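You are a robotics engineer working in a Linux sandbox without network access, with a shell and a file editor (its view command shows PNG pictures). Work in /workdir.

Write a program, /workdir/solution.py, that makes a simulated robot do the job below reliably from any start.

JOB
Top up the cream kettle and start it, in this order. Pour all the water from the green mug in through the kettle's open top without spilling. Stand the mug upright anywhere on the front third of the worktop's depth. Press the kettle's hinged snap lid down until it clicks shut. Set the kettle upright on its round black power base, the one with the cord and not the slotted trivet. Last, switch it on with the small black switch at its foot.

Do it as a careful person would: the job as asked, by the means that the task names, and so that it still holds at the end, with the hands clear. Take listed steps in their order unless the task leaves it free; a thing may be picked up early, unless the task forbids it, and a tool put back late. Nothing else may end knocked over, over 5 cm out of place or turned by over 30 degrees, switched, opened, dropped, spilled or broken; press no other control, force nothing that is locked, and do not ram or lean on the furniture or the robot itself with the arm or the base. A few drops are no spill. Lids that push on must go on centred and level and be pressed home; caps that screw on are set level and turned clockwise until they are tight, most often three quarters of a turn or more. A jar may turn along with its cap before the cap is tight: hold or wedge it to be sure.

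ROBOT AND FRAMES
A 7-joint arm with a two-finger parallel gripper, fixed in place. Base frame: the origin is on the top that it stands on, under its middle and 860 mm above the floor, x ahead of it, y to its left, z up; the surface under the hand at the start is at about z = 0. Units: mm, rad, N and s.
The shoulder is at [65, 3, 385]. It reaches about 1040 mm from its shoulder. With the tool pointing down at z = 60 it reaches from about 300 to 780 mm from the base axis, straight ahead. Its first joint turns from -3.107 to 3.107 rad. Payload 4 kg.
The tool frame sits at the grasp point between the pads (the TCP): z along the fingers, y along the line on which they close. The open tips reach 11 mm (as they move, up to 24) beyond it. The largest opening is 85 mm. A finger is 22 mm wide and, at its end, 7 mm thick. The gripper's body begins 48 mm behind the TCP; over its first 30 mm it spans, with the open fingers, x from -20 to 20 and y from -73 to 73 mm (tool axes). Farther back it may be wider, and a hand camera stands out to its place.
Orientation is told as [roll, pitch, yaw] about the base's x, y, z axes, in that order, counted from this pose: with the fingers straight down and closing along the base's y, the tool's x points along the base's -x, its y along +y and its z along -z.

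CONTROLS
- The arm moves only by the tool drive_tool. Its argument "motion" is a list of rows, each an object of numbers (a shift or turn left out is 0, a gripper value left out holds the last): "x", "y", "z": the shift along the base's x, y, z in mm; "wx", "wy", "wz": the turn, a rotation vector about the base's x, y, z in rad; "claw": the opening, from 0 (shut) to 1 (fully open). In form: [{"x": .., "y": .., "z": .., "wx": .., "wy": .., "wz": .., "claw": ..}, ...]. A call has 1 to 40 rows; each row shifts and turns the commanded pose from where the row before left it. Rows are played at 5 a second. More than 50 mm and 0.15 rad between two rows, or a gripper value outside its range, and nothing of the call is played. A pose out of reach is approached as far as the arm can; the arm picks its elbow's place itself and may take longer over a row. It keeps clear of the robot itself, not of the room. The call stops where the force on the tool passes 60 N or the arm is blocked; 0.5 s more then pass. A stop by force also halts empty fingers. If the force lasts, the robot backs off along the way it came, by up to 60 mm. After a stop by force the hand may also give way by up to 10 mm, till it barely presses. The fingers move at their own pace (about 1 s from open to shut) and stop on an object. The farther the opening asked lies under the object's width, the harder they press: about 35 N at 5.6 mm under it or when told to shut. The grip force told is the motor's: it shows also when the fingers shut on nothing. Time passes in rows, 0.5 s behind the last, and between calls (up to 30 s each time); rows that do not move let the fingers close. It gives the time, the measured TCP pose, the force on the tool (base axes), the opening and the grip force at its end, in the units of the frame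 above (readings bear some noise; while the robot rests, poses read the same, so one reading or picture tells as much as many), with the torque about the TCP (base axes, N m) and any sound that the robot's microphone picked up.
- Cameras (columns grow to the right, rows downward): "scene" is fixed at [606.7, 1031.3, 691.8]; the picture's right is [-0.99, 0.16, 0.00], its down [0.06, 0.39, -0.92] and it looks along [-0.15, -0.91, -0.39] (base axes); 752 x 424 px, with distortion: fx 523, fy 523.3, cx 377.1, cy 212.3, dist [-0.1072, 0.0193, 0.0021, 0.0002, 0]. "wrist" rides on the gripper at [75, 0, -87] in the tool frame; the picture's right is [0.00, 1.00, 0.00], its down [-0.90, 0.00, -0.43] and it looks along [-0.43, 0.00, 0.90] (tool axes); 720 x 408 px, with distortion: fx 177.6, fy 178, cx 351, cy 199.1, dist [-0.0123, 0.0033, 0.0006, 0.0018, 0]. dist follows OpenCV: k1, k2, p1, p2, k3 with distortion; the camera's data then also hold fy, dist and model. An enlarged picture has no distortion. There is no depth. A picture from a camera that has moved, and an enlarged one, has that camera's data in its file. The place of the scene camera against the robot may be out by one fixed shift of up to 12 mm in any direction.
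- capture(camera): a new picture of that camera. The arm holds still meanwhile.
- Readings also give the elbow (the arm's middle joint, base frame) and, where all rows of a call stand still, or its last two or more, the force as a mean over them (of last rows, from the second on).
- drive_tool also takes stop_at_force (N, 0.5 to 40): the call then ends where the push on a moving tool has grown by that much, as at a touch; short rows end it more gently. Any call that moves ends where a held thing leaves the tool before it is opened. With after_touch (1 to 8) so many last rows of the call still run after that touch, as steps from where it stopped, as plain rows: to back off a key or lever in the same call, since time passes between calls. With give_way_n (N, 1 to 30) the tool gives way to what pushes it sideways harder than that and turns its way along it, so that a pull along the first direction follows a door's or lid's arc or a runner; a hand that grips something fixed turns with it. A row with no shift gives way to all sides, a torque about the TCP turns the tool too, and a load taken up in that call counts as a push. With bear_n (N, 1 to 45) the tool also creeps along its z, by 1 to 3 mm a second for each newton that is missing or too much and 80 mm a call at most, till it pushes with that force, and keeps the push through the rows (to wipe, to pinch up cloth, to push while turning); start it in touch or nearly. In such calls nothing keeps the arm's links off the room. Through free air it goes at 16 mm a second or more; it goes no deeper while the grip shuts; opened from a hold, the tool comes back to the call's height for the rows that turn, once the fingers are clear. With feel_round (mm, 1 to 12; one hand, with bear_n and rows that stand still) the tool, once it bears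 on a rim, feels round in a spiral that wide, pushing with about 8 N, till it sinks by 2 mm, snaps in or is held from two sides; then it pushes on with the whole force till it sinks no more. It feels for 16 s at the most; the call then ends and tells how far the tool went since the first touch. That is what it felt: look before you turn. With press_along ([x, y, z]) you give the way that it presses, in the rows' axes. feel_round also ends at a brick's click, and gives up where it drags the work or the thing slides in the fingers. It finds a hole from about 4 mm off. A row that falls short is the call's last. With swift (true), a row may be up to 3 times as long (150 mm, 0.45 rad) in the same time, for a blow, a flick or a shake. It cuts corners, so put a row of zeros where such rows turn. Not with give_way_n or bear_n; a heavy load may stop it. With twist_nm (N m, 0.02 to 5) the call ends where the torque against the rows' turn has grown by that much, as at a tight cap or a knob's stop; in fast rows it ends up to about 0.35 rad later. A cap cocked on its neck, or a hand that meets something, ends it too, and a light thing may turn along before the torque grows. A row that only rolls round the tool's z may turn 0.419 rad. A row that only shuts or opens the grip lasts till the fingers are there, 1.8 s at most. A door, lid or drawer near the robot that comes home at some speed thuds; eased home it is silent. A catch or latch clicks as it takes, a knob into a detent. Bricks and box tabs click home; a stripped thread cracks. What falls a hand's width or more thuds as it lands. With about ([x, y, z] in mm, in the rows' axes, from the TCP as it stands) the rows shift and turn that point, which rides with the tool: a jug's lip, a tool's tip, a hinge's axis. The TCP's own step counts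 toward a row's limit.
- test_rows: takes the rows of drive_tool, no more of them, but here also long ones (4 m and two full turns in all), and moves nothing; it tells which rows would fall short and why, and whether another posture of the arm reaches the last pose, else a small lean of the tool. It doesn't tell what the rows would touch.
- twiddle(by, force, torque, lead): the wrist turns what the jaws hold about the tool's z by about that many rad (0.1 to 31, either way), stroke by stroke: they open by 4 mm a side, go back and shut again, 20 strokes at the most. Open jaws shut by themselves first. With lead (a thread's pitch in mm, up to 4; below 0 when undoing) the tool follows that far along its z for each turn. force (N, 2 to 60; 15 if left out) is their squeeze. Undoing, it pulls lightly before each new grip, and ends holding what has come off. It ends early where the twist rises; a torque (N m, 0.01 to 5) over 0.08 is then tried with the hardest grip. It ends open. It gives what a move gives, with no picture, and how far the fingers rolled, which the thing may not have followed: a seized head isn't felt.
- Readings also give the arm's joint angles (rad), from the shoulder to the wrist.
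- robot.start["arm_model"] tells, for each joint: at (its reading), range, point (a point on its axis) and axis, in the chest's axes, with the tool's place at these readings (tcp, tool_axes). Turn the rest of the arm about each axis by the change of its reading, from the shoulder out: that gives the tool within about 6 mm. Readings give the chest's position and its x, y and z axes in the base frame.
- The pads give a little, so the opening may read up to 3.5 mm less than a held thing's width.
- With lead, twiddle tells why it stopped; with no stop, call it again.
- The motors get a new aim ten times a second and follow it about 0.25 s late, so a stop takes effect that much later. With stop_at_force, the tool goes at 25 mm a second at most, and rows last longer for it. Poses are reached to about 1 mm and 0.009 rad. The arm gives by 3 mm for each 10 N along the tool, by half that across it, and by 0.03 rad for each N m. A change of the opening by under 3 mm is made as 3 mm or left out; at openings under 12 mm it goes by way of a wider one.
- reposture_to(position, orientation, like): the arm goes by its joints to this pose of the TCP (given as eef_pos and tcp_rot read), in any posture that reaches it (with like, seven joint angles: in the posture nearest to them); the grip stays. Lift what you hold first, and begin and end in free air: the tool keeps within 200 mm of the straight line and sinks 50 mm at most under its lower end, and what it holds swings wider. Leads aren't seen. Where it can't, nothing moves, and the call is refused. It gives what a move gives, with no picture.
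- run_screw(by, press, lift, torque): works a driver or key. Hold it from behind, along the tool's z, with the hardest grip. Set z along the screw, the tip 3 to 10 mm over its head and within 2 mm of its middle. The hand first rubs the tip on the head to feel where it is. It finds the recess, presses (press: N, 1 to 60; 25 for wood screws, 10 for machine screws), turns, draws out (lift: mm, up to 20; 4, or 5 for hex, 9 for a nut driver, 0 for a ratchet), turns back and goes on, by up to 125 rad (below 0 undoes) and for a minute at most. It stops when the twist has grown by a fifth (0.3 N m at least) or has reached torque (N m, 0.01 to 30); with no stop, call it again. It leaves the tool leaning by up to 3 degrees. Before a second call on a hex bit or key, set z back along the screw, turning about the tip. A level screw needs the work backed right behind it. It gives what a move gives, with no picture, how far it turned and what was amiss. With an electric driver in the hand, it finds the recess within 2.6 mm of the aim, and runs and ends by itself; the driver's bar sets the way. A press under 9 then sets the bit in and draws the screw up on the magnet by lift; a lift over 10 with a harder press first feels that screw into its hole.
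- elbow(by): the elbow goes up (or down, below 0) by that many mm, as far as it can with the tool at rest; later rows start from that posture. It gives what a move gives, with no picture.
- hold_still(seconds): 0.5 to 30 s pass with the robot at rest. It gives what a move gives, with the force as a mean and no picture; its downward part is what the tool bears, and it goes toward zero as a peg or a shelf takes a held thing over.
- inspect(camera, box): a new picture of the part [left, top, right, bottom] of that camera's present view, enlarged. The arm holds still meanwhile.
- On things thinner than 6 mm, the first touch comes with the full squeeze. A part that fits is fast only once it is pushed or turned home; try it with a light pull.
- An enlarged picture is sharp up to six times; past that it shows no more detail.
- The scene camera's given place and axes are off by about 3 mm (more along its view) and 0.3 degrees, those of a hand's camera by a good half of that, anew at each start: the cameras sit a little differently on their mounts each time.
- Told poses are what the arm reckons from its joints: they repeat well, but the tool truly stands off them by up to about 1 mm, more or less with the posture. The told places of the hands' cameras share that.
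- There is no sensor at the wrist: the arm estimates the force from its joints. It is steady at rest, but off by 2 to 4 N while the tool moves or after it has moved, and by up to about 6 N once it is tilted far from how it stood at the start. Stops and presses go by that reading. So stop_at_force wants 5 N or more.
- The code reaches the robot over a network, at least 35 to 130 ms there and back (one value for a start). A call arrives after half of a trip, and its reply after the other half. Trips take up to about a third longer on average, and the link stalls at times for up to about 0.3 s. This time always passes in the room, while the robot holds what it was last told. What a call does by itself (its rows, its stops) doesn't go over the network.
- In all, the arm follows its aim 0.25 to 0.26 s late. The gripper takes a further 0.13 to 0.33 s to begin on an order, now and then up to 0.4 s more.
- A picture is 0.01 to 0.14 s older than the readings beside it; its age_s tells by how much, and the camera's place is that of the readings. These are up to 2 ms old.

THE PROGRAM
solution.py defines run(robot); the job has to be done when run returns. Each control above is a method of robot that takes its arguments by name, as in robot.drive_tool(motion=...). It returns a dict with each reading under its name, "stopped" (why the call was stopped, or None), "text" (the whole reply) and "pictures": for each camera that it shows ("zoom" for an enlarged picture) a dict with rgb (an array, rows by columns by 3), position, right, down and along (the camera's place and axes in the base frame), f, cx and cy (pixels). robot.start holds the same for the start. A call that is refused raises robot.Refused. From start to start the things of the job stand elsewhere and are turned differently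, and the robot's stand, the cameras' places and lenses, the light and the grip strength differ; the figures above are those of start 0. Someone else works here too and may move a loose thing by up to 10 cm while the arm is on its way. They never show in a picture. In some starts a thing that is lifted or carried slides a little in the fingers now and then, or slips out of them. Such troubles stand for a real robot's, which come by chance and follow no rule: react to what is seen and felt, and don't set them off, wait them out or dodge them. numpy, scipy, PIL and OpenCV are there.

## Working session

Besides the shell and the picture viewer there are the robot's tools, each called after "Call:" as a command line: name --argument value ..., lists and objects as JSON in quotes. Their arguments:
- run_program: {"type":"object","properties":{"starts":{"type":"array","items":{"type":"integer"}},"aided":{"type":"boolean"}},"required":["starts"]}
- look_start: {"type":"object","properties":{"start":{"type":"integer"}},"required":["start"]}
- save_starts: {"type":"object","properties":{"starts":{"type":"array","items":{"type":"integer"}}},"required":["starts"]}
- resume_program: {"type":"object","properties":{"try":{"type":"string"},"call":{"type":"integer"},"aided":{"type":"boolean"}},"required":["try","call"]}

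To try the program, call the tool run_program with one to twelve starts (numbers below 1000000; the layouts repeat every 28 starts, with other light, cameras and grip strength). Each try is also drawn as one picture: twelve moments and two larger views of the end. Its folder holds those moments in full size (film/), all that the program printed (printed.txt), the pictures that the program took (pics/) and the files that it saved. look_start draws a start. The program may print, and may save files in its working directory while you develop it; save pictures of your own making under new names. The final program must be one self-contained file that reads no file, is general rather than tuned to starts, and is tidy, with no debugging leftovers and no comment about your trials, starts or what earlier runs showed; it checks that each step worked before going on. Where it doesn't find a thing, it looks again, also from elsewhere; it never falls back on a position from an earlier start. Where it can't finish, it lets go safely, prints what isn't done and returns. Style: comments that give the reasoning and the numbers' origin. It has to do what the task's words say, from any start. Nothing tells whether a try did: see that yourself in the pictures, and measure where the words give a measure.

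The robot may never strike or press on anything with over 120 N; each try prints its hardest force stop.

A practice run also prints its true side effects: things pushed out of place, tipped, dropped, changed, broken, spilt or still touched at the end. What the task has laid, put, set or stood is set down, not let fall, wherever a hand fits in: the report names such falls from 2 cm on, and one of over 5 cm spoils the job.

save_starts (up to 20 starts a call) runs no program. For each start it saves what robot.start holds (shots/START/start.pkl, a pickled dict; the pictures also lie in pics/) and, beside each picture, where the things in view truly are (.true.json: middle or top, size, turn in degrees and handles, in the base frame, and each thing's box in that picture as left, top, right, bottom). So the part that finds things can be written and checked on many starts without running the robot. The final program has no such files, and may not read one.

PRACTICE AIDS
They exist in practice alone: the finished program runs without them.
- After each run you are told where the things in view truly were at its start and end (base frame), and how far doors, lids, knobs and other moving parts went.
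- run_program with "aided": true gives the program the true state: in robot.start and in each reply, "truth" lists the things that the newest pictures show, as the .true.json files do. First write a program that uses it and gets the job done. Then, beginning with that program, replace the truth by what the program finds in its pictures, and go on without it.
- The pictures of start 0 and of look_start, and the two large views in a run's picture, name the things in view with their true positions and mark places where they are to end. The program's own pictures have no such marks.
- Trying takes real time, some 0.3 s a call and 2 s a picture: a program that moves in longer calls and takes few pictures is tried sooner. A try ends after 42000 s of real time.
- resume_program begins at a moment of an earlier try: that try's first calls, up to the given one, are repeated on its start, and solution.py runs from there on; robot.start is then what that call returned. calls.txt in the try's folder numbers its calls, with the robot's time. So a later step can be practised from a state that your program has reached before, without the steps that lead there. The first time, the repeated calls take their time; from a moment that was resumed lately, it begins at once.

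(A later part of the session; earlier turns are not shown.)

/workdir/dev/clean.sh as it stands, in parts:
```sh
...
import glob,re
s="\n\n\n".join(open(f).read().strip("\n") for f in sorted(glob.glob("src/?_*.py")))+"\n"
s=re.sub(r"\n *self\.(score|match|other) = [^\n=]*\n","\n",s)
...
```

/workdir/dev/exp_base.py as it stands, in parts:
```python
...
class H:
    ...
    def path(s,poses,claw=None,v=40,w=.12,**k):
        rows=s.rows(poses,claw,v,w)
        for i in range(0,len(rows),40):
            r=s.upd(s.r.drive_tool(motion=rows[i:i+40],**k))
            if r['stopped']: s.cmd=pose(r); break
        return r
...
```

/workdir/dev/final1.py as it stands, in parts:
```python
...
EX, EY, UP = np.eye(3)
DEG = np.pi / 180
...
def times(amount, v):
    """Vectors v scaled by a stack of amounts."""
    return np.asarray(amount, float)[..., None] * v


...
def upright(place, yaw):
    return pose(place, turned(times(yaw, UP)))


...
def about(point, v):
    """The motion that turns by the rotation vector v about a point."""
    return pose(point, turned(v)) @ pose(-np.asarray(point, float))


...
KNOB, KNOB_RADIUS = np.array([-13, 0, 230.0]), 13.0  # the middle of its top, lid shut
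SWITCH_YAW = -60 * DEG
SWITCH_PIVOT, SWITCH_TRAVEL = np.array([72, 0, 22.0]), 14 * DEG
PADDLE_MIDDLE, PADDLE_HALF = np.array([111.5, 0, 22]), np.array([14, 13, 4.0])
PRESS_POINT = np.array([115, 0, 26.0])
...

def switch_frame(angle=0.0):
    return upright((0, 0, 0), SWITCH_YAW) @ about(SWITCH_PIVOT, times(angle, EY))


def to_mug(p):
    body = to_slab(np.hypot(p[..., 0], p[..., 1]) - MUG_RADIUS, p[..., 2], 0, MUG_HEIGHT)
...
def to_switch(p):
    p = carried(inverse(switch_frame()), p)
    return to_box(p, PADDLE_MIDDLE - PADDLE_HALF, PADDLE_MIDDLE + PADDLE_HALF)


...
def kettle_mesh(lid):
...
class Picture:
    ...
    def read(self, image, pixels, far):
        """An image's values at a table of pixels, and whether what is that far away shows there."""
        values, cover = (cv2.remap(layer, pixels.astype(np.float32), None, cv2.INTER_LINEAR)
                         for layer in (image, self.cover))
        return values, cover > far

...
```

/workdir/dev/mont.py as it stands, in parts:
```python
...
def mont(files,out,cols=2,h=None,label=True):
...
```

View /workdir/runs/069_start698/film.png

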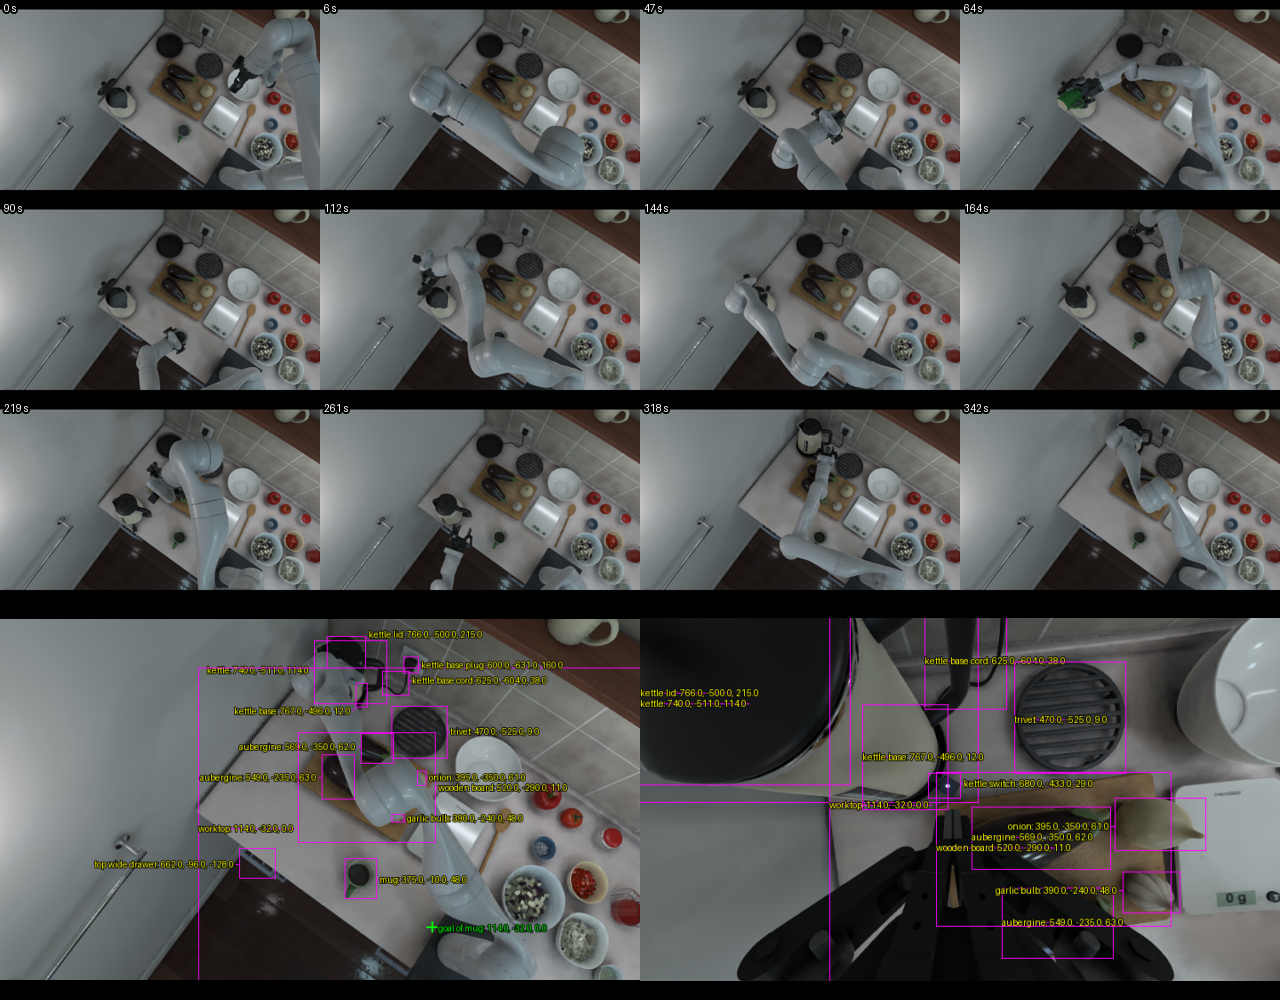

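```bash
cd /workdir && ls runs/069_start698 runs/069_start698/film && ls runs/069_start698/pics | grep png | tr '\n' ' ' && sed -n 95,150p runs/069_start698/calls.txt | cut -c1-160
```

```text
runs/069_start698:
calls.txt
film
film.png
pics
printed.txt
solution.py

runs/069_start698/film:
00_0s.png
01_6s.png
02_47s.png
03_64s.png
04_90s.png
05_112s.png
06_144s.png
07_164s.png
08_219s.png
09_261s.png
10_318s.png
11_342s.png
000_scene.png 000_wrist.png 001_wrist.png 002_scene.png 006_wrist.png 007_scene.png 008_wrist.png 009_scene.png 013_wrist.png 014_scene.png 021_wrist.png 022_scene.png 024_wrist.png 025_scene.png 027_wrist.png 029_scene.png 031_wrist.png 032_scene.png 036_wrist.png 037_scene.png 040_wrist.png 041_scene.png 045_wrist.png 046_scene.png 048_wrist.png 049_scene.png 055_wrist.png 056_scene.png 064_wrist.png 065_scene.png 070_wrist.png 071_scene.png 078_wrist.png 079_scene.png 090_wrist.png 091_scene.png 097_wrist.png 098_scene.png 108_wrist.png 109_scene.png 125_wrist.png 126_scene.png 127_wrist.png 128_scene.png 139_wrist.png 140_scene.png 145_wrist.png 146_scene.png 154_wrist.png 155_scene.png 164_wrist.png 165_zoom.png 167_wrist.png 168_zoom.png 170_wrist.png 171_zoom.png 173_wrist.png 174_zoom.png 178_wrist.png 179_zoom.png 188_wrist.png 189_scene.png 194_wrist.png 195_scene.png 95 188.8 s drive_tool
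96 194.7 s drive_tool
97 200.4 s drive_tool
98 202.2 s drive_tool
99 203.8 s drive_tool
100 208.0 s drive_tool
101 209.2 s drive_tool
102 211.7 s reposture_to
103 214.2 s reposture_to
104 216.7 s reposture_to
105 218.6 s drive_tool
106 218.7 s capture
107 218.8 s capture
108 219.1 s capture
109 219.2 s capture
110 222.9 s reposture_to
111 224.8 s reposture_to
112 226.8 s reposture_to
113 228.3 s reposture_to
114 229.8 s reposture_to
115 231.8 s reposture_to
116 233.8 s reposture_to
117 235.9 s reposture_to
118 238.0 s reposture_to
119 238.1 s capture
120 238.2 s capture
121 241.6 s reposture_to
122 243.5 s reposture_to
123 245.3 s reposture_to
124 247.8 s reposture_to
125 247.9 s capture
126 248.0 s capture
127 251.3 s reposture_to
128 253.5 s reposture_to
129 255.7 s reposture_to
130 257.9 s reposture_to
131 259.7 s reposture_to
132 261.2 s drive_tool
133 261.3 s capture
134 261.4 s capture
135 262.8 s drive_tool
136 267.1 s drive_tool
137 268.4 s drive_tool
138 269.8 s drive_tool
139 272.4 s drive_tool
140 273.6 s drive_tool
141 276.3 s drive_tool
142 276.4 s capture
143 276.4 s inspect
144 279.7 s drive_tool
145 279.8 s capture
146 279.9 s inspect
147 284.4 s drive_tool
148 284.5 s capture
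149 284.6 s inspect
150 289.3 s drive_tool
```

```bash
cd /workdir && cat dev/mont.py && python3 - <<'EOF'
import sys,cv2; sys.path.insert(0,'dev'); from mont import mont
d='runs/069_start698/pics/'
mont([cv2.imread(d+n+'.png') for n in ('108_wrist','109_scene','125_wrist','126_scene')],'view/c.png',2,360)
EOF
cat runs/069_start698/pics/125_wrist.json; echo; cat runs/069_start698/pics/108_wrist.json
```

```text
import sys,cv2,numpy as np
def mont(files,out,cols=2,h=None,label=True):
    ims=[cv2.imread(f) if isinstance(f,str) else f for f in files]
    if h: ims=[cv2.resize(i,(int(i.shape[1]*h/i.shape[0]),h),interpolation=cv2.INTER_AREA if i.shape[0]>h else cv2.INTER_CUBIC) for i in ims]
    H=max(i.shape[0] for i in ims); W=max(i.shape[1] for i in ims)
    rows=(len(ims)+cols-1)//cols
    M=np.zeros((rows*H,cols*W,3),np.uint8)
    for k,i in enumerate(ims):
        if label and isinstance(files[k],str): cv2.putText(i,files[k].split('/')[-1][:-4],(4,14),0,.5,(0,255,255),1)
        M[k//cols*H:k//cols*H+i.shape[0],k%cols*W:k%cols*W+i.shape[1]]=i
    cv2.imwrite(out,M)
if __name__=='__main__':
    mont(sys.argv[4:],sys.argv[1],int(sys.argv[2]),int(sys.argv[3]) or None)
{"position": [528.5, -22.0, 590.8], "right": [0.9647, -0.0402, 0.2604], "down": [-0.1493, -0.8978, 0.4146], "along": [0.2172, -0.4387, -0.8719], "f": 177.6, "cx": 351.0, "cy": 199.1, "fy": 178.0, "dist": [-0.0123, 0.0033, 0.0006, 0.0018, 0], "model": "radial", "age_s": 0.087}
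{"position": [731.3, -75.7, 306.2], "right": [0.1326, 0.7965, 0.5899], "down": [0.6879, -0.5024, 0.5238], "along": [0.7136, 0.3364, -0.6146], "f": 177.6, "cx": 351.0, "cy": 199.1, "fy": 178.0, "dist": [-0.0123, 0.0033, 0.0006, 0.0018, 0], "model": "radial", "age_s": 0.075}
```

View /workdir/view/c.png

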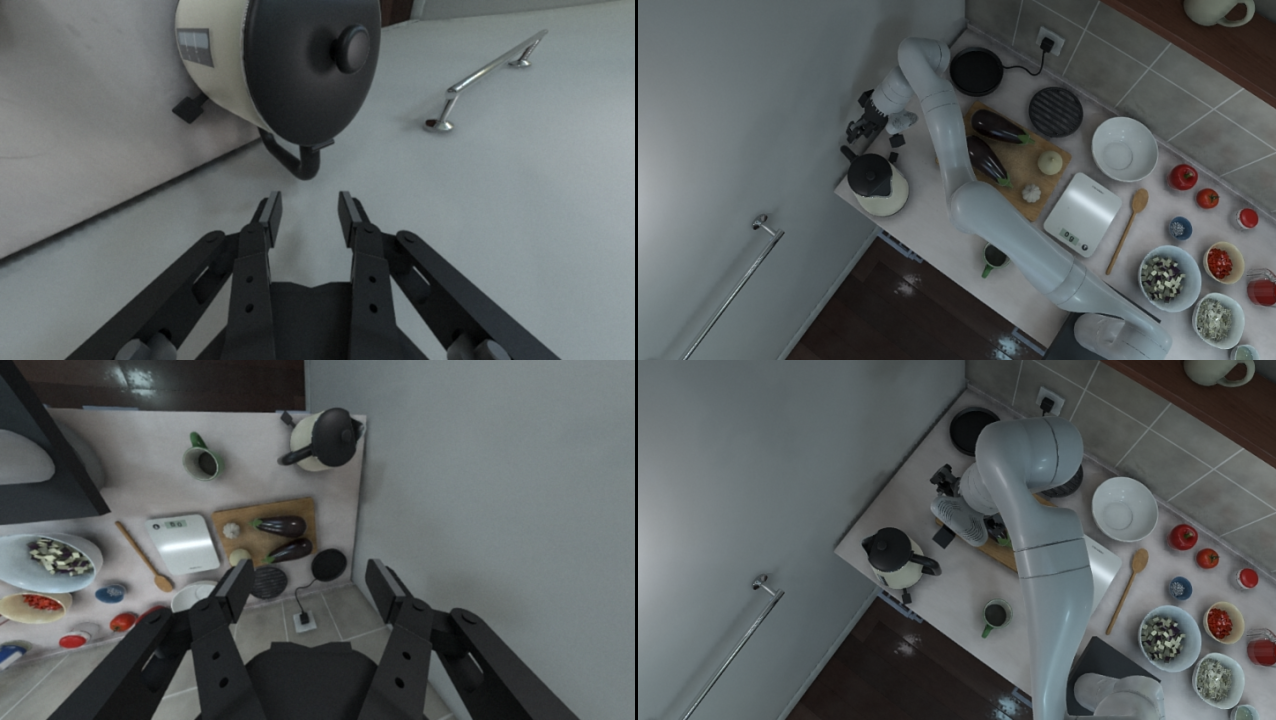

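```bash
cd /workdir && cat > dev/t44.py <<'EOF'
import sys,glob,json,cv2,numpy as np; sys.path.insert(0,'/workdir/dev'); from mont import mont
ims=[]
for d in sorted(glob.glob('/workdir/runs/'+sys.argv[1])):
    fs=sorted(glob.glob(d+'/pics/*_wrist.png')); J=[json.load(open(f[:-3]+'json')) for f in fs]
    # the look at full tilt is the first one after a hold_still
    calls=[l.split()[-1] for l in open(d+'/calls.txt')]
    holds=[i for i,c in enumerate(calls) if c=='hold_still']
    n=sum(c in('capture','inspect') for c in calls[:holds[-1]])//2+1
    for k in (n-2,n,n+1):
        im=cv2.imread(fs[k])[40:330,200:520]; im=(255*(im/255.)**.6).astype(np.uint8)
        cv2.putText(im,d[-3:]+' '+['before','','tilted','after'][k-n+2],(4,16),0,.55,(0,255,255),1); ims.append(im)
mont(ims,sys.argv[2],6,220)
EOF
python3 dev/t44.py '069*' view/d.png
```

```text
(no output)
```

View /workdir/view/d.png

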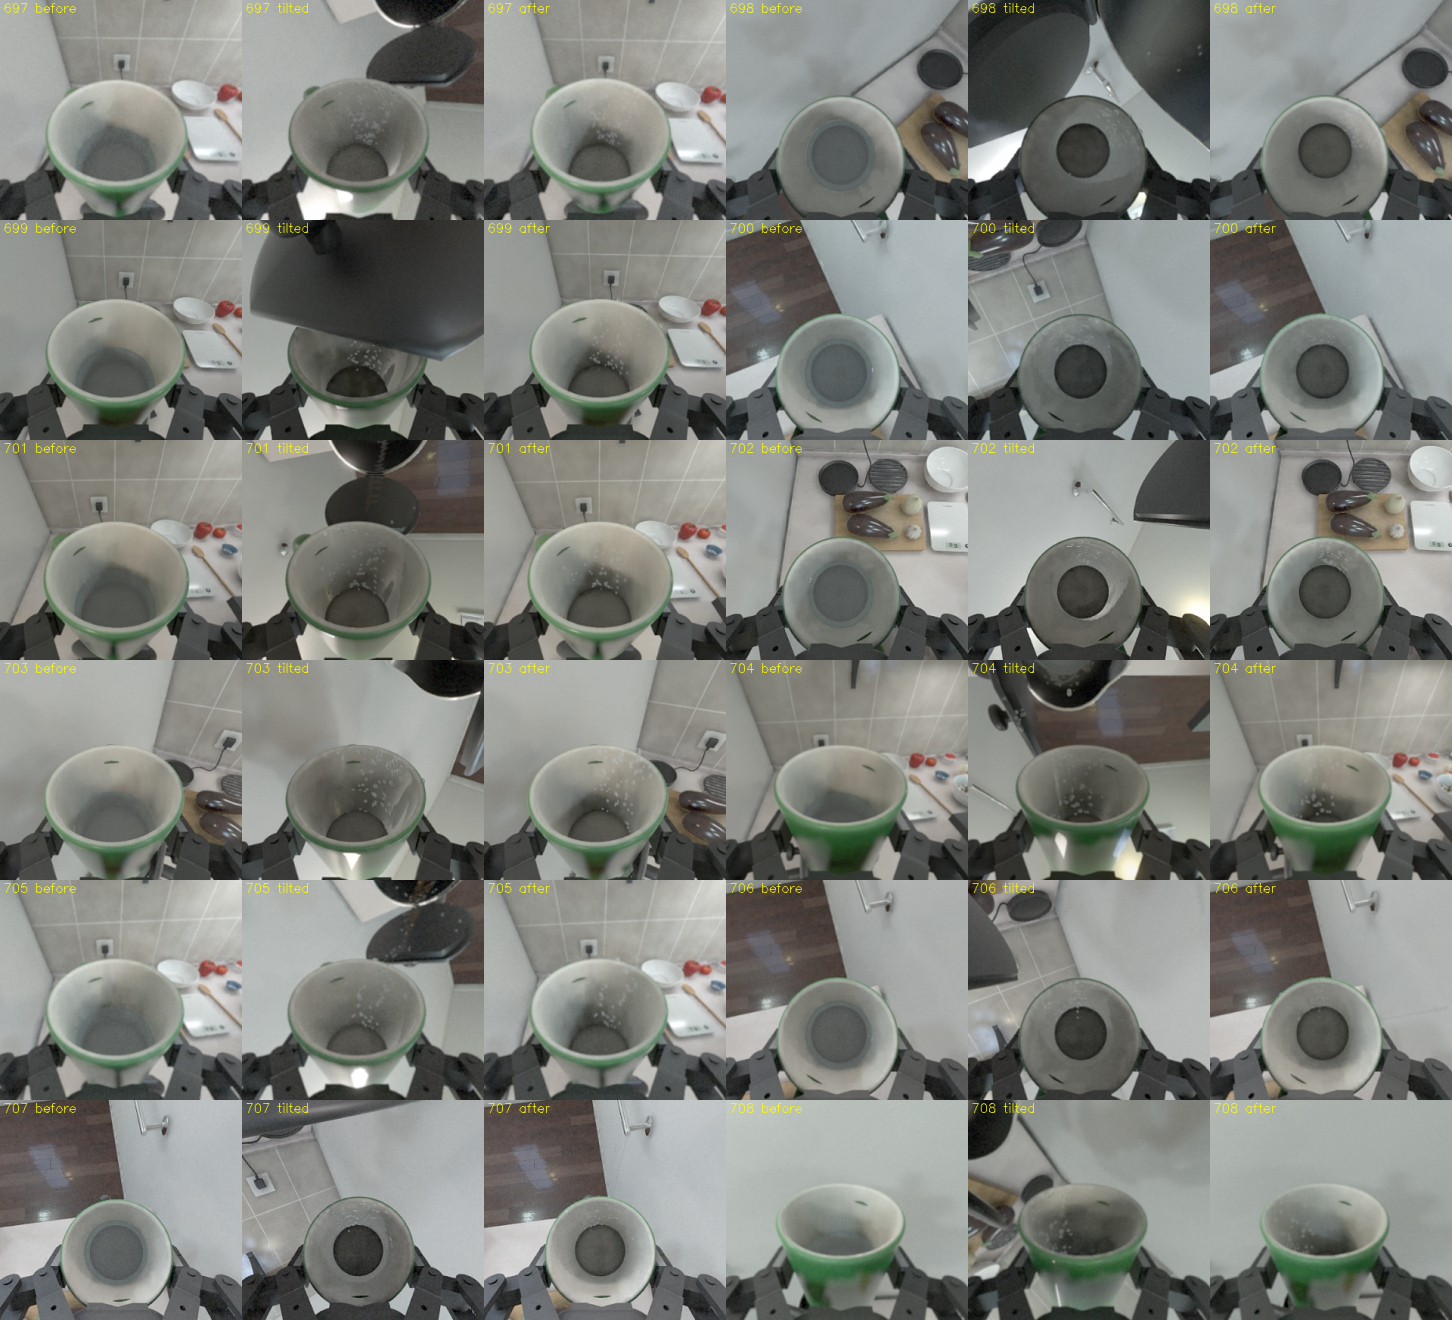

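```bash
cd /workdir && grep -n "switch_frame(\|SWITCH_PIVOT\|SWITCH_TRAVEL" src/*.py && python3 - <<'EOF'
p='src/b_shapes.py'; s=open(p).read()
s=s.replace('''SWITCH_YAW = -60 * DEG
SWITCH_PIVOT, SWITCH_TRAVEL = np.array([72, 0, 22.0]), 14 * DEG
''','''SWITCH_FRAME = upright((0, 0, 0), -60 * DEG)  # the next two lines are told in this frame
''').replace('''def switch_frame(angle=0.0):
    return upright((0, 0, 0), SWITCH_YAW) @ about(SWITCH_PIVOT, times(angle, EY))


''','').replace("SWITCH_FRAME = upright((0, 0, 0), -60 * DEG)  # the next two lines are told in this frame","SWITCH_FRAME = upright((0, 0, 0), -60 * DEG)  # with x along the switch's paddle")
open(p,'w').write(s)
import glob
for p in glob.glob('src/?_*.py'):
    s=open(p).read(); open(p,'w').write(s.replace('switch_frame()','SWITCH_FRAME'))
EOF
dev/clean.sh && diff dev/final1.py solution.py; python3 - <<'EOF'
import sys; sys.path[:0]=['/workdir','/workdir/dev']
import solution as a, final1 as b, numpy as np
print(np.allclose(a.KETTLE_BALLS,b.KETTLE_BALLS), np.allclose(a.kettle_mesh(0).faces,b.kettle_mesh(0).faces), np.allclose(a.SWITCH_FRAME,b.switch_frame()))
EOF
cp solution.py dev/final2.py
```

```text
src/b_shapes.py:20:SWITCH_PIVOT, SWITCH_TRAVEL = np.array([72, 0, 22.0]), 14 * DEG
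src/b_shapes.py:88:def switch_frame(angle=0.0):
src/b_shapes.py:89:    return upright((0, 0, 0), SWITCH_YAW) @ about(SWITCH_PIVOT, times(angle, EY))
src/b_shapes.py:113:    p = carried(inverse(switch_frame()), p)
src/b_shapes.py:122:    balls(carried(switch_frame(), PADDLE_MIDDLE + [[9, -9, 0], [9, 9, 0]]), 5)])
src/d_ways.py:212:    paddle = world.kettle @ switch_frame()
src/f_models.py:56:                  tube(KETTLE_HANDLE, 11.2, 11.4, DARK), placed(switch_frame(), switch),
165,166c165
< SWITCH_YAW = -60 * DEG
< SWITCH_PIVOT, SWITCH_TRAVEL = np.array([72, 0, 22.0]), 14 * DEG
---
> SWITCH_FRAME = upright((0, 0, 0), -60 * DEG)  # with x along the switch's paddle
234,237d232
< def switch_frame(angle=0.0):
<     return upright((0, 0, 0), SWITCH_YAW) @ about(SWITCH_PIVOT, times(angle, EY))
< 
< 
259c254
<     p = carried(inverse(switch_frame()), p)
---
>     p = carried(inverse(SWITCH_FRAME), p)
268c263
<     balls(carried(switch_frame(), PADDLE_MIDDLE + [[9, -9, 0], [9, 9, 0]]), 5)])
---
>     balls(carried(SWITCH_FRAME, PADDLE_MIDDLE + [[9, -9, 0], [9, 9, 0]]), 5)])
844c839
<     paddle = world.kettle @ switch_frame()
---
>     paddle = world.kettle @ SWITCH_FRAME
1109c1104
<                   tube(KETTLE_HANDLE, 11.2, 11.4, DARK), placed(switch_frame(), switch),
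---
>                   tube(KETTLE_HANDLE, 11.2, 11.4, DARK), placed(SWITCH_FRAME, switch),
True True True
```

Call:
run_program --starts '[709,710,711,712,713,714,715,716,717,718,719,720]'

```text
start 709: the program ran to its end; ended at 264 s after 148 calls; force stops 0; side effects: none; picture: runs/070_start709/film.png
truly, at the start (base frame, mm): mug middle [338.0, -34.0, 48.0], turned -164.0 degrees; kettle middle [551.0, -18.0, 98.0], turned -105.0 degrees; worktop top [114.0, -32.0, 0.0], turned 180.0 degrees; kettle lid middle [546.0, -39.0, 256.0], turned to 81.9 degrees (shut 0.0, open 82.0); kettle base top [767.0, -496.0, 17.0], turned 180.0 degrees; kettle switch middle [451.0, -16.0, 22.0], turned to -0.0 degrees (shut 0.0, open 14.0)
truly, at the end (base frame, mm): mug middle [241.0, -25.0, 48.0], turned -164.0 degrees; kettle middle [742.0, -507.0, 114.0], turned -155.0 degrees; worktop top [114.0, -32.0, 0.0], turned 180.0 degrees; kettle lid middle [767.0, -496.0, 215.0], turned to -0.0 degrees (shut 0.0, open 82.0); kettle base top [767.0, -496.0, 17.0], turned 180.0 degrees; kettle switch middle [681.0, -430.0, 29.0], turned to 14.0 degrees (shut 0.0, open 14.0); aubergine middle [569.0, -350.0, 62.0], turned -168.0 degrees; kettle base middle [767.0, -496.0, 12.0], turned 160.0 degrees; aubergine middle [549.0, -235.0, 63.0], turned 172.0 degrees; kettle base plug middle [600.0, -631.0, 160.0], turned 180.0 degrees; wooden board middle [520.0, -290.0, 11.0], turned -177.0 degrees; kettle base cord middle [625.0, -604.0, 38.0]; trivet middle [470.0, -525.0, 9.0], turned 180.0 degrees; onion middle [395.0, -350.0, 61.0], turned 180.0 degrees; garlic bulb middle [390.0, -240.0, 48.0], turned 180.0 degrees
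truly, parts that move: kettle lid turns from 0 (shut) to 82 (open) degrees: 81.9 at the start, -0 to 81.9 on the way, -0 at the end; kettle switch turns from 0 (shut) to 14 (open) degrees: -0 at the start, -0 to 14 on the way, 14 at the end; kitchen scale tare button slides from 0 (shut) to 2 (open) mm: -0 at the start, -0 to -0 on the way, -0 at the end; top wide drawer slides from 0 (shut) to 380 (open) mm: 0 at the start, 0 to 0 on the way, 0 at the end
Done.

start 710: the program ran to its end; ended at 332 s after 166 calls; force stops 0; side effects: none; picture: runs/070_start710/film.png
truly, at the start (base frame, mm): mug middle [284.0, 216.0, 48.0], turned -175.0 degrees; kettle middle [418.0, 401.0, 98.0], turned 20.0 degrees; kettle lid middle [438.0, 409.0, 256.0], turned to 81.9 degrees (shut 0.0, open 82.0); kettle base top [858.0, 156.0, 17.0], turned -135.0 degrees; kettle switch middle [474.0, 319.0, 22.0], turned to -0.0 degrees (shut 0.0, open 14.0)
truly, at the end (base frame, mm): mug middle [218.0, 164.0, 48.0], turned -31.0 degrees; kettle middle [847.0, 129.0, 114.0], turned -115.0 degrees; kettle lid middle [860.0, 155.0, 215.0], turned to -0.0 degrees (shut 0.0, open 82.0); kettle switch middle [751.0, 149.0, 29.0], turned to 14.0 degrees (shut 0.0, open 14.0); aubergine middle [615.0, 120.0, 62.0], turned -123.0 degrees; kettle base middle [858.0, 156.0, 12.0], turned -155.0 degrees; aubergine middle [519.0, 187.0, 63.0], turned -143.0 degrees; kettle base plug middle [835.0, -57.0, 160.0], turned -135.0 degrees; wooden board middle [537.0, 127.0, 11.0], turned -132.0 degrees; kettle base cord middle [834.0, -20.0, 38.0]; trivet middle [668.0, -74.0, 9.0], turned -135.0 degrees; onion middle [491.0, -3.0, 61.0], turned -135.0 degrees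; garlic bulb middle [410.0, 71.0, 48.0], turned -135.0 degrees
truly, parts that move: kettle lid turns from 0 (shut) to 82 (open) degrees: 81.9 at the start, -0 to 81.9 on the way, -0 at the end; kettle switch turns from 0 (shut) to 14 (open) degrees: -0 at the start, -0 to 14 on the way, 14 at the end; kitchen scale tare button slides from 0 (shut) to 2 (open) mm: -0 at the start, -0 to -0 on the way, -0 at the end; top wide drawer slides from 0 (shut) to 380 (open) mm: 0 at the start, 0 to 0 on the way, 0 at the end
Done.

start 711: the program ran to its end; ended at 235 s after 142 calls; force stops 0; side effects: none; picture: runs/070_start711/film.png
truly, at the start (base frame, mm): mug middle [373.0, -9.0, 48.0], turned -76.0 degrees; kettle middle [581.0, 8.0, 98.0], turned -111.0 degrees; kettle lid middle [573.0, -13.0, 256.0], turned to 81.9 degrees (shut 0.0, open 82.0); kettle base top [717.0, -496.0, 17.0], turned -180.0 degrees; kettle switch middle [482.0, 21.0, 22.0], turned to -0.0 degrees (shut 0.0, open 14.0); mug middle [260.0, -560.0, 628.0], turned 155.0 degrees; tumbler middle [400.0, -560.0, 626.0], turned 180.0 degrees
truly, at the end (base frame, mm): mug middle [236.0, -37.0, 48.0], turned -90.0 degrees; kettle middle [690.0, -510.0, 114.0], turned -156.0 degrees; worktop top [64.0, -32.0, 0.0], turned -180.0 degrees; kettle lid middle [716.0, -499.0, 215.0], turned to -0.0 degrees (shut 0.0, open 82.0); kettle base top [717.0, -496.0, 17.0], turned -180.0 degrees; kettle switch middle [630.0, -432.0, 29.0], turned to 14.0 degrees (shut 0.0, open 14.0); aubergine middle [520.0, -350.0, 62.0], turned -168.0 degrees; kettle base middle [717.0, -496.0, 12.0], turned 160.0 degrees; aubergine middle [499.0, -235.0, 63.0], turned 172.0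 degrees; kettle base plug middle [550.0, -631.0, 160.0], turned -180.0 degrees; wooden board middle [470.0, -290.0, 11.0], turned -177.0 degrees; kettle base cord middle [575.0, -604.0, 38.0]; trivet middle [420.0, -525.0, 9.0], turned -180.0 degrees; onion middle [345.0, -350.0, 61.0], turned -180.0 degrees; garlic bulb middle [340.0, -240.0, 48.0], turned -180.0 degrees; top wide drawer middle [612.0, -96.0, -128.0], slid to 0.0 (shut 0.0, open 380.0)
truly, parts that move: kettle lid turns from 0 (shut) to 82 (open) degrees: 81.9 at the start, -0 to 81.9 on the way, -0 at the end; kettle switch turns from 0 (shut) to 14 (open) degrees: -0 at the start, -0 to 14 on the way, 14 at the end; top wide drawer slides from 0 (shut) to 380 (open) mm: 0 at the start, 0 to 0 on the way, 0 at the end; kitchen scale tare button slides from 0 (shut) to 2 (open) mm: -0 at the start, -0 to -0 on the way, -0 at the end
Done.

start 712: the program ran to its end; ended at 245 s after 142 calls; force stops 0; side effects: none; picture: runs/070_start712/film.png
truly, at the start (base frame, mm): mug middle [297.0, 54.0, 48.0], turned -103.0 degrees; kettle middle [650.0, -21.0, 98.0], turned 164.0 degrees; kettle lid middle [629.0, -16.0, 256.0], turned to 81.9 degrees (shut 0.0, open 82.0); kettle switch middle [654.0, 78.0, 22.0], turned to -0.0 degrees (shut 0.0, open 14.0); tumbler middle [400.0, -560.0, 626.0], turned 180.0 degrees; mug middle [260.0, -560.0, 628.0], turned 155.0 degrees
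truly, at the end (base frame, mm): mug middle [298.0, -37.0, 48.0], turned -92.0 degrees; kettle middle [688.0, -506.0, 114.0], turned -160.0 degrees; kettle lid middle [715.0, -497.0, 215.0], turned to -0.0 degrees (shut 0.0, open 82.0); kettle base top [717.0, -496.0, 17.0], turned -180.0 degrees; kettle switch middle [634.0, -424.0, 29.0], turned to 14.0 degrees (shut 0.0, open 14.0); aubergine middle [520.0, -350.0, 62.0], turned -168.0 degrees; kettle base middle [717.0, -496.0, 12.0], turned 160.0 degrees; aubergine middle [499.0, -235.0, 63.0], turned 172.0 degrees; wooden board middle [470.0, -290.0, 11.0], turned -177.0 degrees; kettle base plug middle [550.0, -631.0, 160.0], turned -180.0 degrees; kettle base cord middle [575.0, -604.0, 38.0]; trivet middle [420.0, -525.0, 9.0], turned -180.0 degrees; onion middle [345.0, -350.0, 61.0], turned -180.0 degrees; garlic bulb middle [340.0, -240.0, 48.0], turned -180.0 degrees; top wide drawer middle [612.0, -96.0, -128.0], slid to 0.0 (shut 0.0, open 380.0)
truly, parts that move: kettle lid turns from 0 (shut) to 82 (open) degrees: 81.9 at the start, -0 to 81.9 on the way, -0 at the end; kettle switch turns from 0 (shut) to 14 (open) degrees: -0 at the start, -0 to 14 on the way, 14 at the end; top wide drawer slides from 0 (shut) to 380 (open) mm: 0 at the start, 0 to 0 on the way, 0 at the end; kitchen scale tare button slides from 0 (shut) to 2 (open) mm: -0 at the start, -0 to -0 on the way, -0 at the end
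Done.

start 713: the program ran to its end; ended at 347 s after 185 calls; force stops 0; side effects: kettle base cord was pushed out of place; picture: runs/070_start713/film.png
truly, at the start (base frame, mm): mug middle [404.0, -25.0, 48.0], turned 145.0 degrees; kettle middle [808.0, -6.0, 98.0], turned -36.0 degrees; worktop top [164.0, -32.0, 0.0], turned 180.0 degrees; kettle lid middle [826.0, -18.0, 256.0], turned to 81.9 degrees (shut 0.0, open 82.0); kettle base top [699.0, -537.0, 17.0], turned 10.0 degrees; kettle switch middle [771.0, -98.0, 22.0], turned to -0.0 degrees (shut 0.0, open 14.0); mug middle [360.0, -560.0, 628.0], turned 155.0 degrees; tumbler middle [500.0, -560.0, 626.0], turned 180.0 degrees; cumin jar middle [-26.0, -555.0, 630.0], turned -162.0 degrees
truly, at the end (base frame, mm): mug middle [379.0, -31.0, 48.0], turned -145.0 degrees; kettle middle [667.0, -547.0, 114.0], turned -158.0 degrees; worktop top [164.0, -32.0, 0.0], turned 180.0 degrees; kettle lid middle [693.0, -537.0, 215.0], turned to -0.0 degrees (shut 0.0, open 82.0); kettle base top [698.0, -540.0, 17.0], turned -93.0 degrees; kettle switch middle [609.0, -467.0, 29.0], turned to 14.0 degrees (shut 0.0, open 14.0); aubergine middle [619.0, -350.0, 62.0], turned -168.0 degrees; trivet middle [517.0, -525.0, 9.0], turned -180.0 degrees; wooden board middle [570.0, -290.0, 11.0], turned -177.0 degrees; kettle base middle [698.0, -540.0, 12.0], turned -113.0 degrees; onion middle [445.0, -350.0, 61.0], turned 180.0 degrees; aubergine middle [599.0, -235.0, 63.0], turned 172.0 degrees; kettle base cord middle [688.0, -610.0, 57.0]; garlic bulb middle [440.0, -240.0, 48.0], turned 180.0 degrees; serving bowl middle [280.0, -515.0, 38.0], turned 180.0 degrees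; kitchen scale middle [275.0, -285.0, 9.0], turned 180.0 degrees
truly, parts that move: kettle lid turns from 0 (shut) to 82 (open) degrees: 81.9 at the start, -0 to 81.9 on the way, -0 at the end; kettle switch turns from 0 (shut) to 14 (open) degrees: -0 at the start, -0 to 14 on the way, 14 at the end; kitchen scale tare button slides from 0 (shut) to 2 (open) mm: -0 at the start, -0 to -0 on the way, -0 at the end; top wide drawer slides from 0 (shut) to 380 (open) mm: 0 at the start, 0 to 0 on the way, 0 at the end
Done.

start 714: the program ran to its end; ended at 249 s after 146 calls; force stops 0; side effects: none; picture: runs/070_start714/film.png
truly, at the start (base frame, mm): mug middle [358.0, 16.0, 48.0], turned 100.0 degrees; kettle middle [720.0, -12.0, 98.0], turned 174.0 degrees; kettle lid middle [698.0, -10.0, 256.0], turned to 81.9 degrees (shut 0.0, open 82.0); kettle base top [717.0, -496.0, 17.0], turned 180.0 degrees; kettle switch middle [706.0, 86.0, 22.0], turned to -0.0 degrees (shut 0.0, open 14.0)
truly, at the end (base frame, mm): mug middle [361.0, -3.0, 48.0], turned 93.0 degrees; kettle middle [689.0, -508.0, 114.0], turned -162.0 degrees; kettle lid middle [716.0, -500.0, 215.0], turned to -0.0 degrees (shut 0.0, open 82.0); kettle base top [717.0, -496.0, 17.0], turned 180.0 degrees; kettle switch middle [637.0, -424.0, 29.0], turned to 14.0 degrees (shut 0.0, open 14.0); aubergine middle [519.0, -350.0, 62.0], turned -168.0 degrees; kettle base middle [717.0, -496.0, 12.0], turned 160.0 degrees; aubergine middle [499.0, -235.0, 63.0], turned 172.0 degrees; wooden board middle [470.0, -290.0, 11.0], turned -177.0 degrees; kettle base plug middle [550.0, -631.0, 160.0], turned 180.0 degrees; kettle base cord middle [575.0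, -604.0, 38.0]; trivet middle [420.0, -525.0, 9.0], turned 180.0 degrees; onion middle [345.0, -350.0, 61.0], turned 180.0 degrees; garlic bulb middle [340.0, -240.0, 48.0], turned 180.0 degrees; top wide drawer middle [612.0, -96.0, -128.0], slid to 0.0 (shut 0.0, open 380.0)
truly, parts that move: kettle lid turns from 0 (shut) to 82 (open) degrees: 81.9 at the start, -0 to 81.9 on the way, -0 at the end; kettle switch turns from 0 (shut) to 14 (open) degrees: -0 at the start, -0 to 14 on the way, 14 at the end; top wide drawer slides from 0 (shut) to 380 (open) mm: 0 at the start, 0 to 0 on the way, 0 at the end; kitchen scale tare button slides from 0 (shut) to 2 (open) mm: -0 at the start, -0 to -0 on the way, -0 at the end
Done.

start 715: the program ran to its end; ended at 296 s after 157 calls; force stops 0; side effects: none; picture: runs/070_start715/film.png
truly, at the start (base frame, mm): mug middle [398.0, -1.0, 48.0], turned -101.0 degrees; kettle middle [625.0, -12.0, 98.0], turned -7.0 degrees; worktop top [114.0, -32.0, 0.0], turned -180.0 degrees; kettle lid middle [647.0, -14.0, 256.0], turned to 81.9 degrees (shut 0.0, open 82.0); kettle base top [767.0, -496.0, 17.0], turned -180.0 degrees; kettle switch middle [637.0, -111.0, 22.0], turned to -0.0 degrees (shut 0.0, open 14.0)
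truly, at the end (base frame, mm): mug middle [217.0, -32.0, 48.0], turned -127.0 degrees; kettle middle [743.0, -510.0, 114.0], turned -154.0 degrees; worktop top [114.0, -32.0, 0.0], turned -180.0 degrees; kettle lid middle [768.0, -499.0, 215.0], turned to -0.0 degrees (shut 0.0, open 82.0); kettle switch middle [680.0, -435.0, 29.0], turned to 14.0 degrees (shut 0.0, open 14.0); aubergine middle [570.0, -350.0, 62.0], turned -168.0 degrees; kettle base middle [767.0, -496.0, 12.0], turned 160.0 degrees; aubergine middle [549.0, -235.0, 63.0], turned 172.0 degrees; kettle base plug middle [600.0, -631.0, 160.0], turned -180.0 degrees; wooden board middle [520.0, -290.0, 11.0], turned -177.0 degrees; kettle base cord middle [625.0, -604.0, 38.0]; trivet middle [470.0, -525.0, 9.0], turned -180.0 degrees; onion middle [395.0, -350.0, 61.0], turned -180.0 degrees; garlic bulb middle [390.0, -240.0, 48.0], turned -180.0 degrees
truly, parts that move: kettle lid turns from 0 (shut) to 82 (open) degrees: 81.9 at the start, -0 to 81.9 on the way, -0 at the end; kettle switch turns from 0 (shut) to 14 (open) degrees: -0 at the start, -0 to 14 on the way, 14 at the end; top wide drawer slides from 0 (shut) to 380 (open) mm: 0 at the start, 0 to 0 on the way, 0 at the end; kitchen scale tare button slides from 0 (shut) to 2 (open) mm: -0 at the start, -0 to -0 on the way, -0 at the end
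Done.

start 716: the program ran to its end; ended at 270 s after 152 calls; force stops 0; side effects: none; picture: runs/070_start716/film.png
truly, at the start (base frame, mm): mug middle [305.0, 18.0, 48.0], turned -47.0 degrees; kettle middle [573.0, 8.0, 98.0], turned -7.0 degrees; kettle lid middle [595.0, 6.0, 256.0], turned to 81.9 degrees (shut 0.0, open 82.0); kettle base top [717.0, -496.0, 17.0], turned 180.0 degrees; kettle switch middle [586.0, -91.0, 22.0], turned to -0.0 degrees (shut 0.0, open 14.0)
truly, at the end (base frame, mm): mug middle [245.0, -32.0, 48.0], turned -56.0 degrees; kettle middle [687.0, -505.0, 114.0], turned -165.0 degrees; kettle lid middle [714.0, -498.0, 215.0], turned to -0.0 degrees (shut 0.0, open 82.0); kettle switch middle [639.0, -419.0, 29.0], turned to 14.0 degrees (shut 0.0, open 14.0); aubergine middle [519.0, -350.0, 62.0], turned -168.0 degrees; kettle base middle [717.0, -496.0, 12.0], turned 160.0 degrees; aubergine middle [499.0, -235.0, 63.0], turned 172.0 degrees; wooden board middle [470.0, -290.0, 11.0], turned -177.0 degrees; kettle base plug middle [550.0, -631.0, 160.0], turned 180.0 degrees; kettle base cord middle [575.0, -604.0, 38.0]; trivet middle [420.0, -525.0, 9.0], turned 180.0 degrees; onion middle [345.0, -350.0, 61.0], turned 180.0 degrees; garlic bulb middle [340.0, -240.0, 48.0], turned 180.0 degrees; top wide drawer middle [612.0, -96.0, -128.0], slid to 0.0 (shut 0.0, open 380.0)
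truly, parts that move: kettle lid turns from 0 (shut) to 82 (open) degrees: 81.9 at the start, -0 to 81.9 on the way, -0 at the end; kettle switch turns from 0 (shut) to 14 (open) degrees: -0 at the start, -0 to 14 on the way, 14 at the end; kitchen scale tare button slides from 0 (shut) to 2 (open) mm: -0 at the start, -0 to -0 on the way, -0 at the end; top wide drawer slides from 0 (shut) to 380 (open) mm: 0 at the start, 0 to 0 on the way, 0 at the end
Done.

start 717: the program ran to its end; ended at 240 s after 141 calls; force stops 0; side effects: none; picture: runs/070_start717/film.png
truly, at the start (base frame, mm): mug middle [426.0, 13.0, 48.0], turned 118.0 degrees; kettle middle [732.0, 41.0, 98.0], turned -178.0 degrees; worktop top [114.0, -32.0, 0.0], turned -180.0 degrees; kettle lid middle [710.0, 40.0, 256.0], turned to 81.9 degrees (shut 0.0, open 82.0); kettle base top [767.0, -496.0, 17.0], turned -180.0 degrees; kettle switch middle [705.0, 137.0, 22.0], turned to -0.0 degrees (shut 0.0, open 14.0); mug middle [310.0, -560.0, 628.0], turned 155.0 degrees; tumbler middle [450.0, -560.0, 626.0], turned 180.0 degrees
truly, at the end (base frame, mm): mug middle [379.0, -6.0, 48.0], turned 93.0 degrees; kettle middle [741.0, -509.0, 114.0], turned -162.0 degrees; worktop top [114.0, -32.0, 0.0], turned -180.0 degrees; kettle lid middle [768.0, -500.0, 215.0], turned to -0.0 degrees (shut 0.0, open 82.0); kettle base top [767.0, -496.0, 17.0], turned -180.0 degrees; kettle switch middle [688.0, -425.0, 29.0], turned to 14.0 degrees (shut 0.0, open 14.0); aubergine middle [570.0, -350.0, 62.0], turned -168.0 degrees; kettle base middle [767.0, -496.0, 12.0], turned 160.0 degrees; aubergine middle [549.0, -235.0, 63.0], turned 172.0 degrees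; wooden board middle [520.0, -290.0, 11.0], turned -177.0 degrees; kettle base plug middle [600.0, -631.0, 160.0], turned -180.0 degrees; kettle base cord middle [625.0, -604.0, 38.0]; trivet middle [470.0, -525.0, 9.0], turned -180.0 degrees; onion middle [395.0, -350.0, 61.0], turned -180.0 degrees; garlic bulb middle [390.0, -240.0, 48.0], turned -180.0 degrees; top wide drawer middle [662.0, -96.0, -128.0], slid to 0.0 (shut 0.0, open 380.0)
truly, parts that move: kettle lid turns from 0 (shut) to 82 (open) degrees: 81.9 at the start, -0 to 81.9 on the way, -0 at the end; kettle switch turns from 0 (shut) to 14 (open) degrees: -0 at the start, -0 to 14 on the way, 14 at the end; top wide drawer slides from 0 (shut) to 380 (open) mm: 0 at the start, 0 to 0 on the way, 0 at the end; kitchen scale tare button slides from 0 (shut) to 2 (open) mm: -0 at the start, -0 to -0 on the way, -0 at the end
Done.

start 718: the program ran to its end; ended at 264 s after 149 calls; force stops 0; side effects: none; picture: runs/070_start718/film.png
truly, at the start (base frame, mm): mug middle [419.0, -43.0, 48.0], turned 65.0 degrees; kettle middle [687.0, 4.0, 98.0], turned -56.0 degrees; worktop top [115.0, -32.0, 0.0], turned 180.0 degrees; kettle lid middle [700.0, -14.0, 256.0], turned to 81.9 degrees (shut 0.0, open 82.0); kettle base top [817.0, -482.0, 17.0], turned -158.0 degrees; kettle switch middle [620.0, -70.0, 22.0], turned to -0.0 degrees (shut 0.0, open 14.0)
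truly, at the end (base frame, mm): mug middle [302.0, -8.0, 48.0], turned 47.0 degrees; kettle middle [787.0, -495.0, 114.0], turned -162.0 degrees; kettle lid middle [814.0, -487.0, 215.0], turned to -0.0 degrees (shut 0.0, open 82.0); kettle base top [817.0, -482.0, 17.0], turned -158.0 degrees; kettle switch middle [736.0, -411.0, 29.0], turned to 14.0 degrees (shut 0.0, open 14.0); aubergine middle [570.0, -350.0, 62.0], turned -168.0 degrees; kettle base middle [817.0, -482.0, 12.0], turned -178.0 degrees; aubergine middle [549.0, -235.0, 63.0], turned 172.0 degrees; wooden board middle [520.0, -290.0, 11.0], turned -177.0 degrees; kettle base cord middle [686.0, -605.0, 51.0]; kettle base plug middle [600.0, -631.0, 160.0], turned 180.0 degrees; trivet middle [470.0, -525.0, 9.0], turned 180.0 degrees; onion middle [395.0, -350.0, 61.0], turned -180.0 degrees; garlic bulb middle [390.0, -240.0, 48.0], turned -180.0 degrees; top wide drawer middle [663.0, -96.0, -128.0], slid to 0.0 (shut 0.0, open 380.0)
truly, parts that move: kettle lid turns from 0 (shut) to 82 (open) degrees: 81.9 at the start, -0 to 81.9 on the way, -0 at the end; kettle switch turns from 0 (shut) to 14 (open) degrees: -0 at the start, -0 to 14 on the way, 14 at the end; top wide drawer slides from 0 (shut) to 380 (open) mm: 0 at the start, 0 to 0 on the way, 0 at the end; kitchen scale tare button slides from 0 (shut) to 2 (open) mm: -0 at the start, -0 to -0 on the way, -0 at the end
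Done.

start 719: the program ran to its end; ended at 310 s after 194 calls; force stops 0; side effects: none; picture: runs/070_start719/film.png
truly, at the start (base frame, mm): mug middle [415.0, -69.0, 48.0], turned -58.0 degrees; kettle middle [634.0, 3.0, 98.0], turned 141.0 degrees; worktop top [114.0, -32.0, 0.0], turned 180.0 degrees; kettle lid middle [616.0, 16.0, 256.0], turned to 81.9 degrees (shut 0.0, open 82.0); kettle base top [767.0, -496.0, 17.0], turned 180.0 degrees; kettle switch middle [676.0, 93.0, 22.0], turned to -0.0 degrees (shut 0.0, open 14.0); tumbler middle [450.0, -560.0, 626.0], turned 180.0 degrees; mug middle [310.0, -560.0, 628.0], turned 155.0 degrees
truly, at the end (base frame, mm): mug middle [267.0, -36.0, 48.0], turned -66.0 degrees; kettle middle [739.0, -508.0, 114.0], turned -160.0 degrees; worktop top [114.0, -32.0, 0.0], turned 180.0 degrees; kettle lid middle [766.0, -499.0, 215.0], turned to -0.0 degrees (shut 0.0, open 82.0); kettle base top [767.0, -496.0, 17.0], turned 180.0 degrees; kettle switch middle [684.0, -426.0, 29.0], turned to 14.0 degrees (shut 0.0, open 14.0); aubergine middle [569.0, -350.0, 62.0], turned -168.0 degrees; kettle base middle [767.0, -496.0, 12.0], turned 160.0 degrees; aubergine middle [549.0, -235.0, 63.0], turned 172.0 degrees; wooden board middle [520.0, -290.0, 11.0], turned -177.0 degrees; kettle base plug middle [600.0, -631.0, 160.0], turned 180.0 degrees; kettle base cord middle [625.0, -604.0, 38.0]; trivet middle [470.0, -525.0, 9.0], turned 180.0 degrees; onion middle [395.0, -350.0, 61.0], turned 180.0 degrees; garlic bulb middle [390.0, -240.0, 48.0], turned 180.0 degrees; top wide drawer middle [662.0, -96.0, -128.0], slid to 0.0 (shut 0.0, open 380.0)
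truly, parts that move: kettle lid turns from 0 (shut) to 82 (open) degrees: 81.9 at the start, -0 to 81.9 on the way, -0 at the end; kettle switch turns from 0 (shut) to 14 (open) degrees: -0 at the start, -0 to 14 on the way, 14 at the end; top wide drawer slides from 0 (shut) to 380 (open) mm: 0 at the start, 0 to 0 on the way, 0 at the end; kitchen scale tare button slides from 0 (shut) to 2 (open) mm: -0 at the start, -0 to -0 on the way, -0 at the end
Trying to set the kettle on its base: the kettle has slid in the fingers.
Done.

start 720: the program ran to its end; ended at 263 s after 149 calls; force stops 0; side effects: none; picture: runs/070_start720/film.png
truly, at the start (base frame, mm): mug middle [322.0, 37.0, 48.0], turned -160.0 degrees; kettle middle [557.0, 2.0, 98.0], turned -45.0 degrees; kettle lid middle [573.0, -13.0, 256.0], turned to 81.9 degrees (shut 0.0, open 82.0); kettle base top [667.0, -496.0, 17.0], turned 180.0 degrees; kettle switch middle [507.0, -84.0, 22.0], turned to -0.0 degrees (shut 0.0, open 14.0)
truly, at the end (base frame, mm): mug middle [229.0, -23.0, 48.0], turned -163.0 degrees; kettle middle [641.0, -513.0, 114.0], turned -146.0 degrees; kettle lid middle [664.0, -498.0, 215.0], turned to -0.0 degrees (shut 0.0, open 82.0); kettle switch middle [568.0, -448.0, 29.0], turned to 14.0 degrees (shut 0.0, open 14.0); aubergine middle [469.0, -350.0, 62.0], turned -168.0 degrees; kettle base middle [667.0, -496.0, 12.0], turned 160.0 degrees; kettle base plug middle [500.0, -631.0, 160.0], turned 180.0 degrees; aubergine middle [449.0, -235.0, 63.0], turned 172.0 degrees; kettle base cord middle [525.0, -604.0, 38.0]; wooden board middle [420.0, -290.0, 11.0], turned -177.0 degrees; trivet middle [370.0, -525.0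, 9.0], turned 180.0 degrees; onion middle [295.0, -350.0, 61.0], turned 180.0 degrees; garlic bulb middle [290.0, -240.0, 48.0], turned 180.0 degrees; top wide drawer middle [562.0, -96.0, -128.0], slid to 0.0 (shut 0.0, open 380.0)
truly, parts that move: kettle lid turns from 0 (shut) to 82 (open) degrees: 81.9 at the start, -0 to 81.9 on the way, -0 at the end; kettle switch turns from 0 (shut) to 14 (open) degrees: -0 at the start, -0 to 14 on the way, 14 at the end; top wide drawer slides from 0 (shut) to 380 (open) mm: 0 at the start, 0 to 0 on the way, 0 at the end; kitchen scale tare button slides from 0 (shut) to 2 (open) mm: -0 at the start, -0 to -0 on the way, -0 at the end
Done.
```

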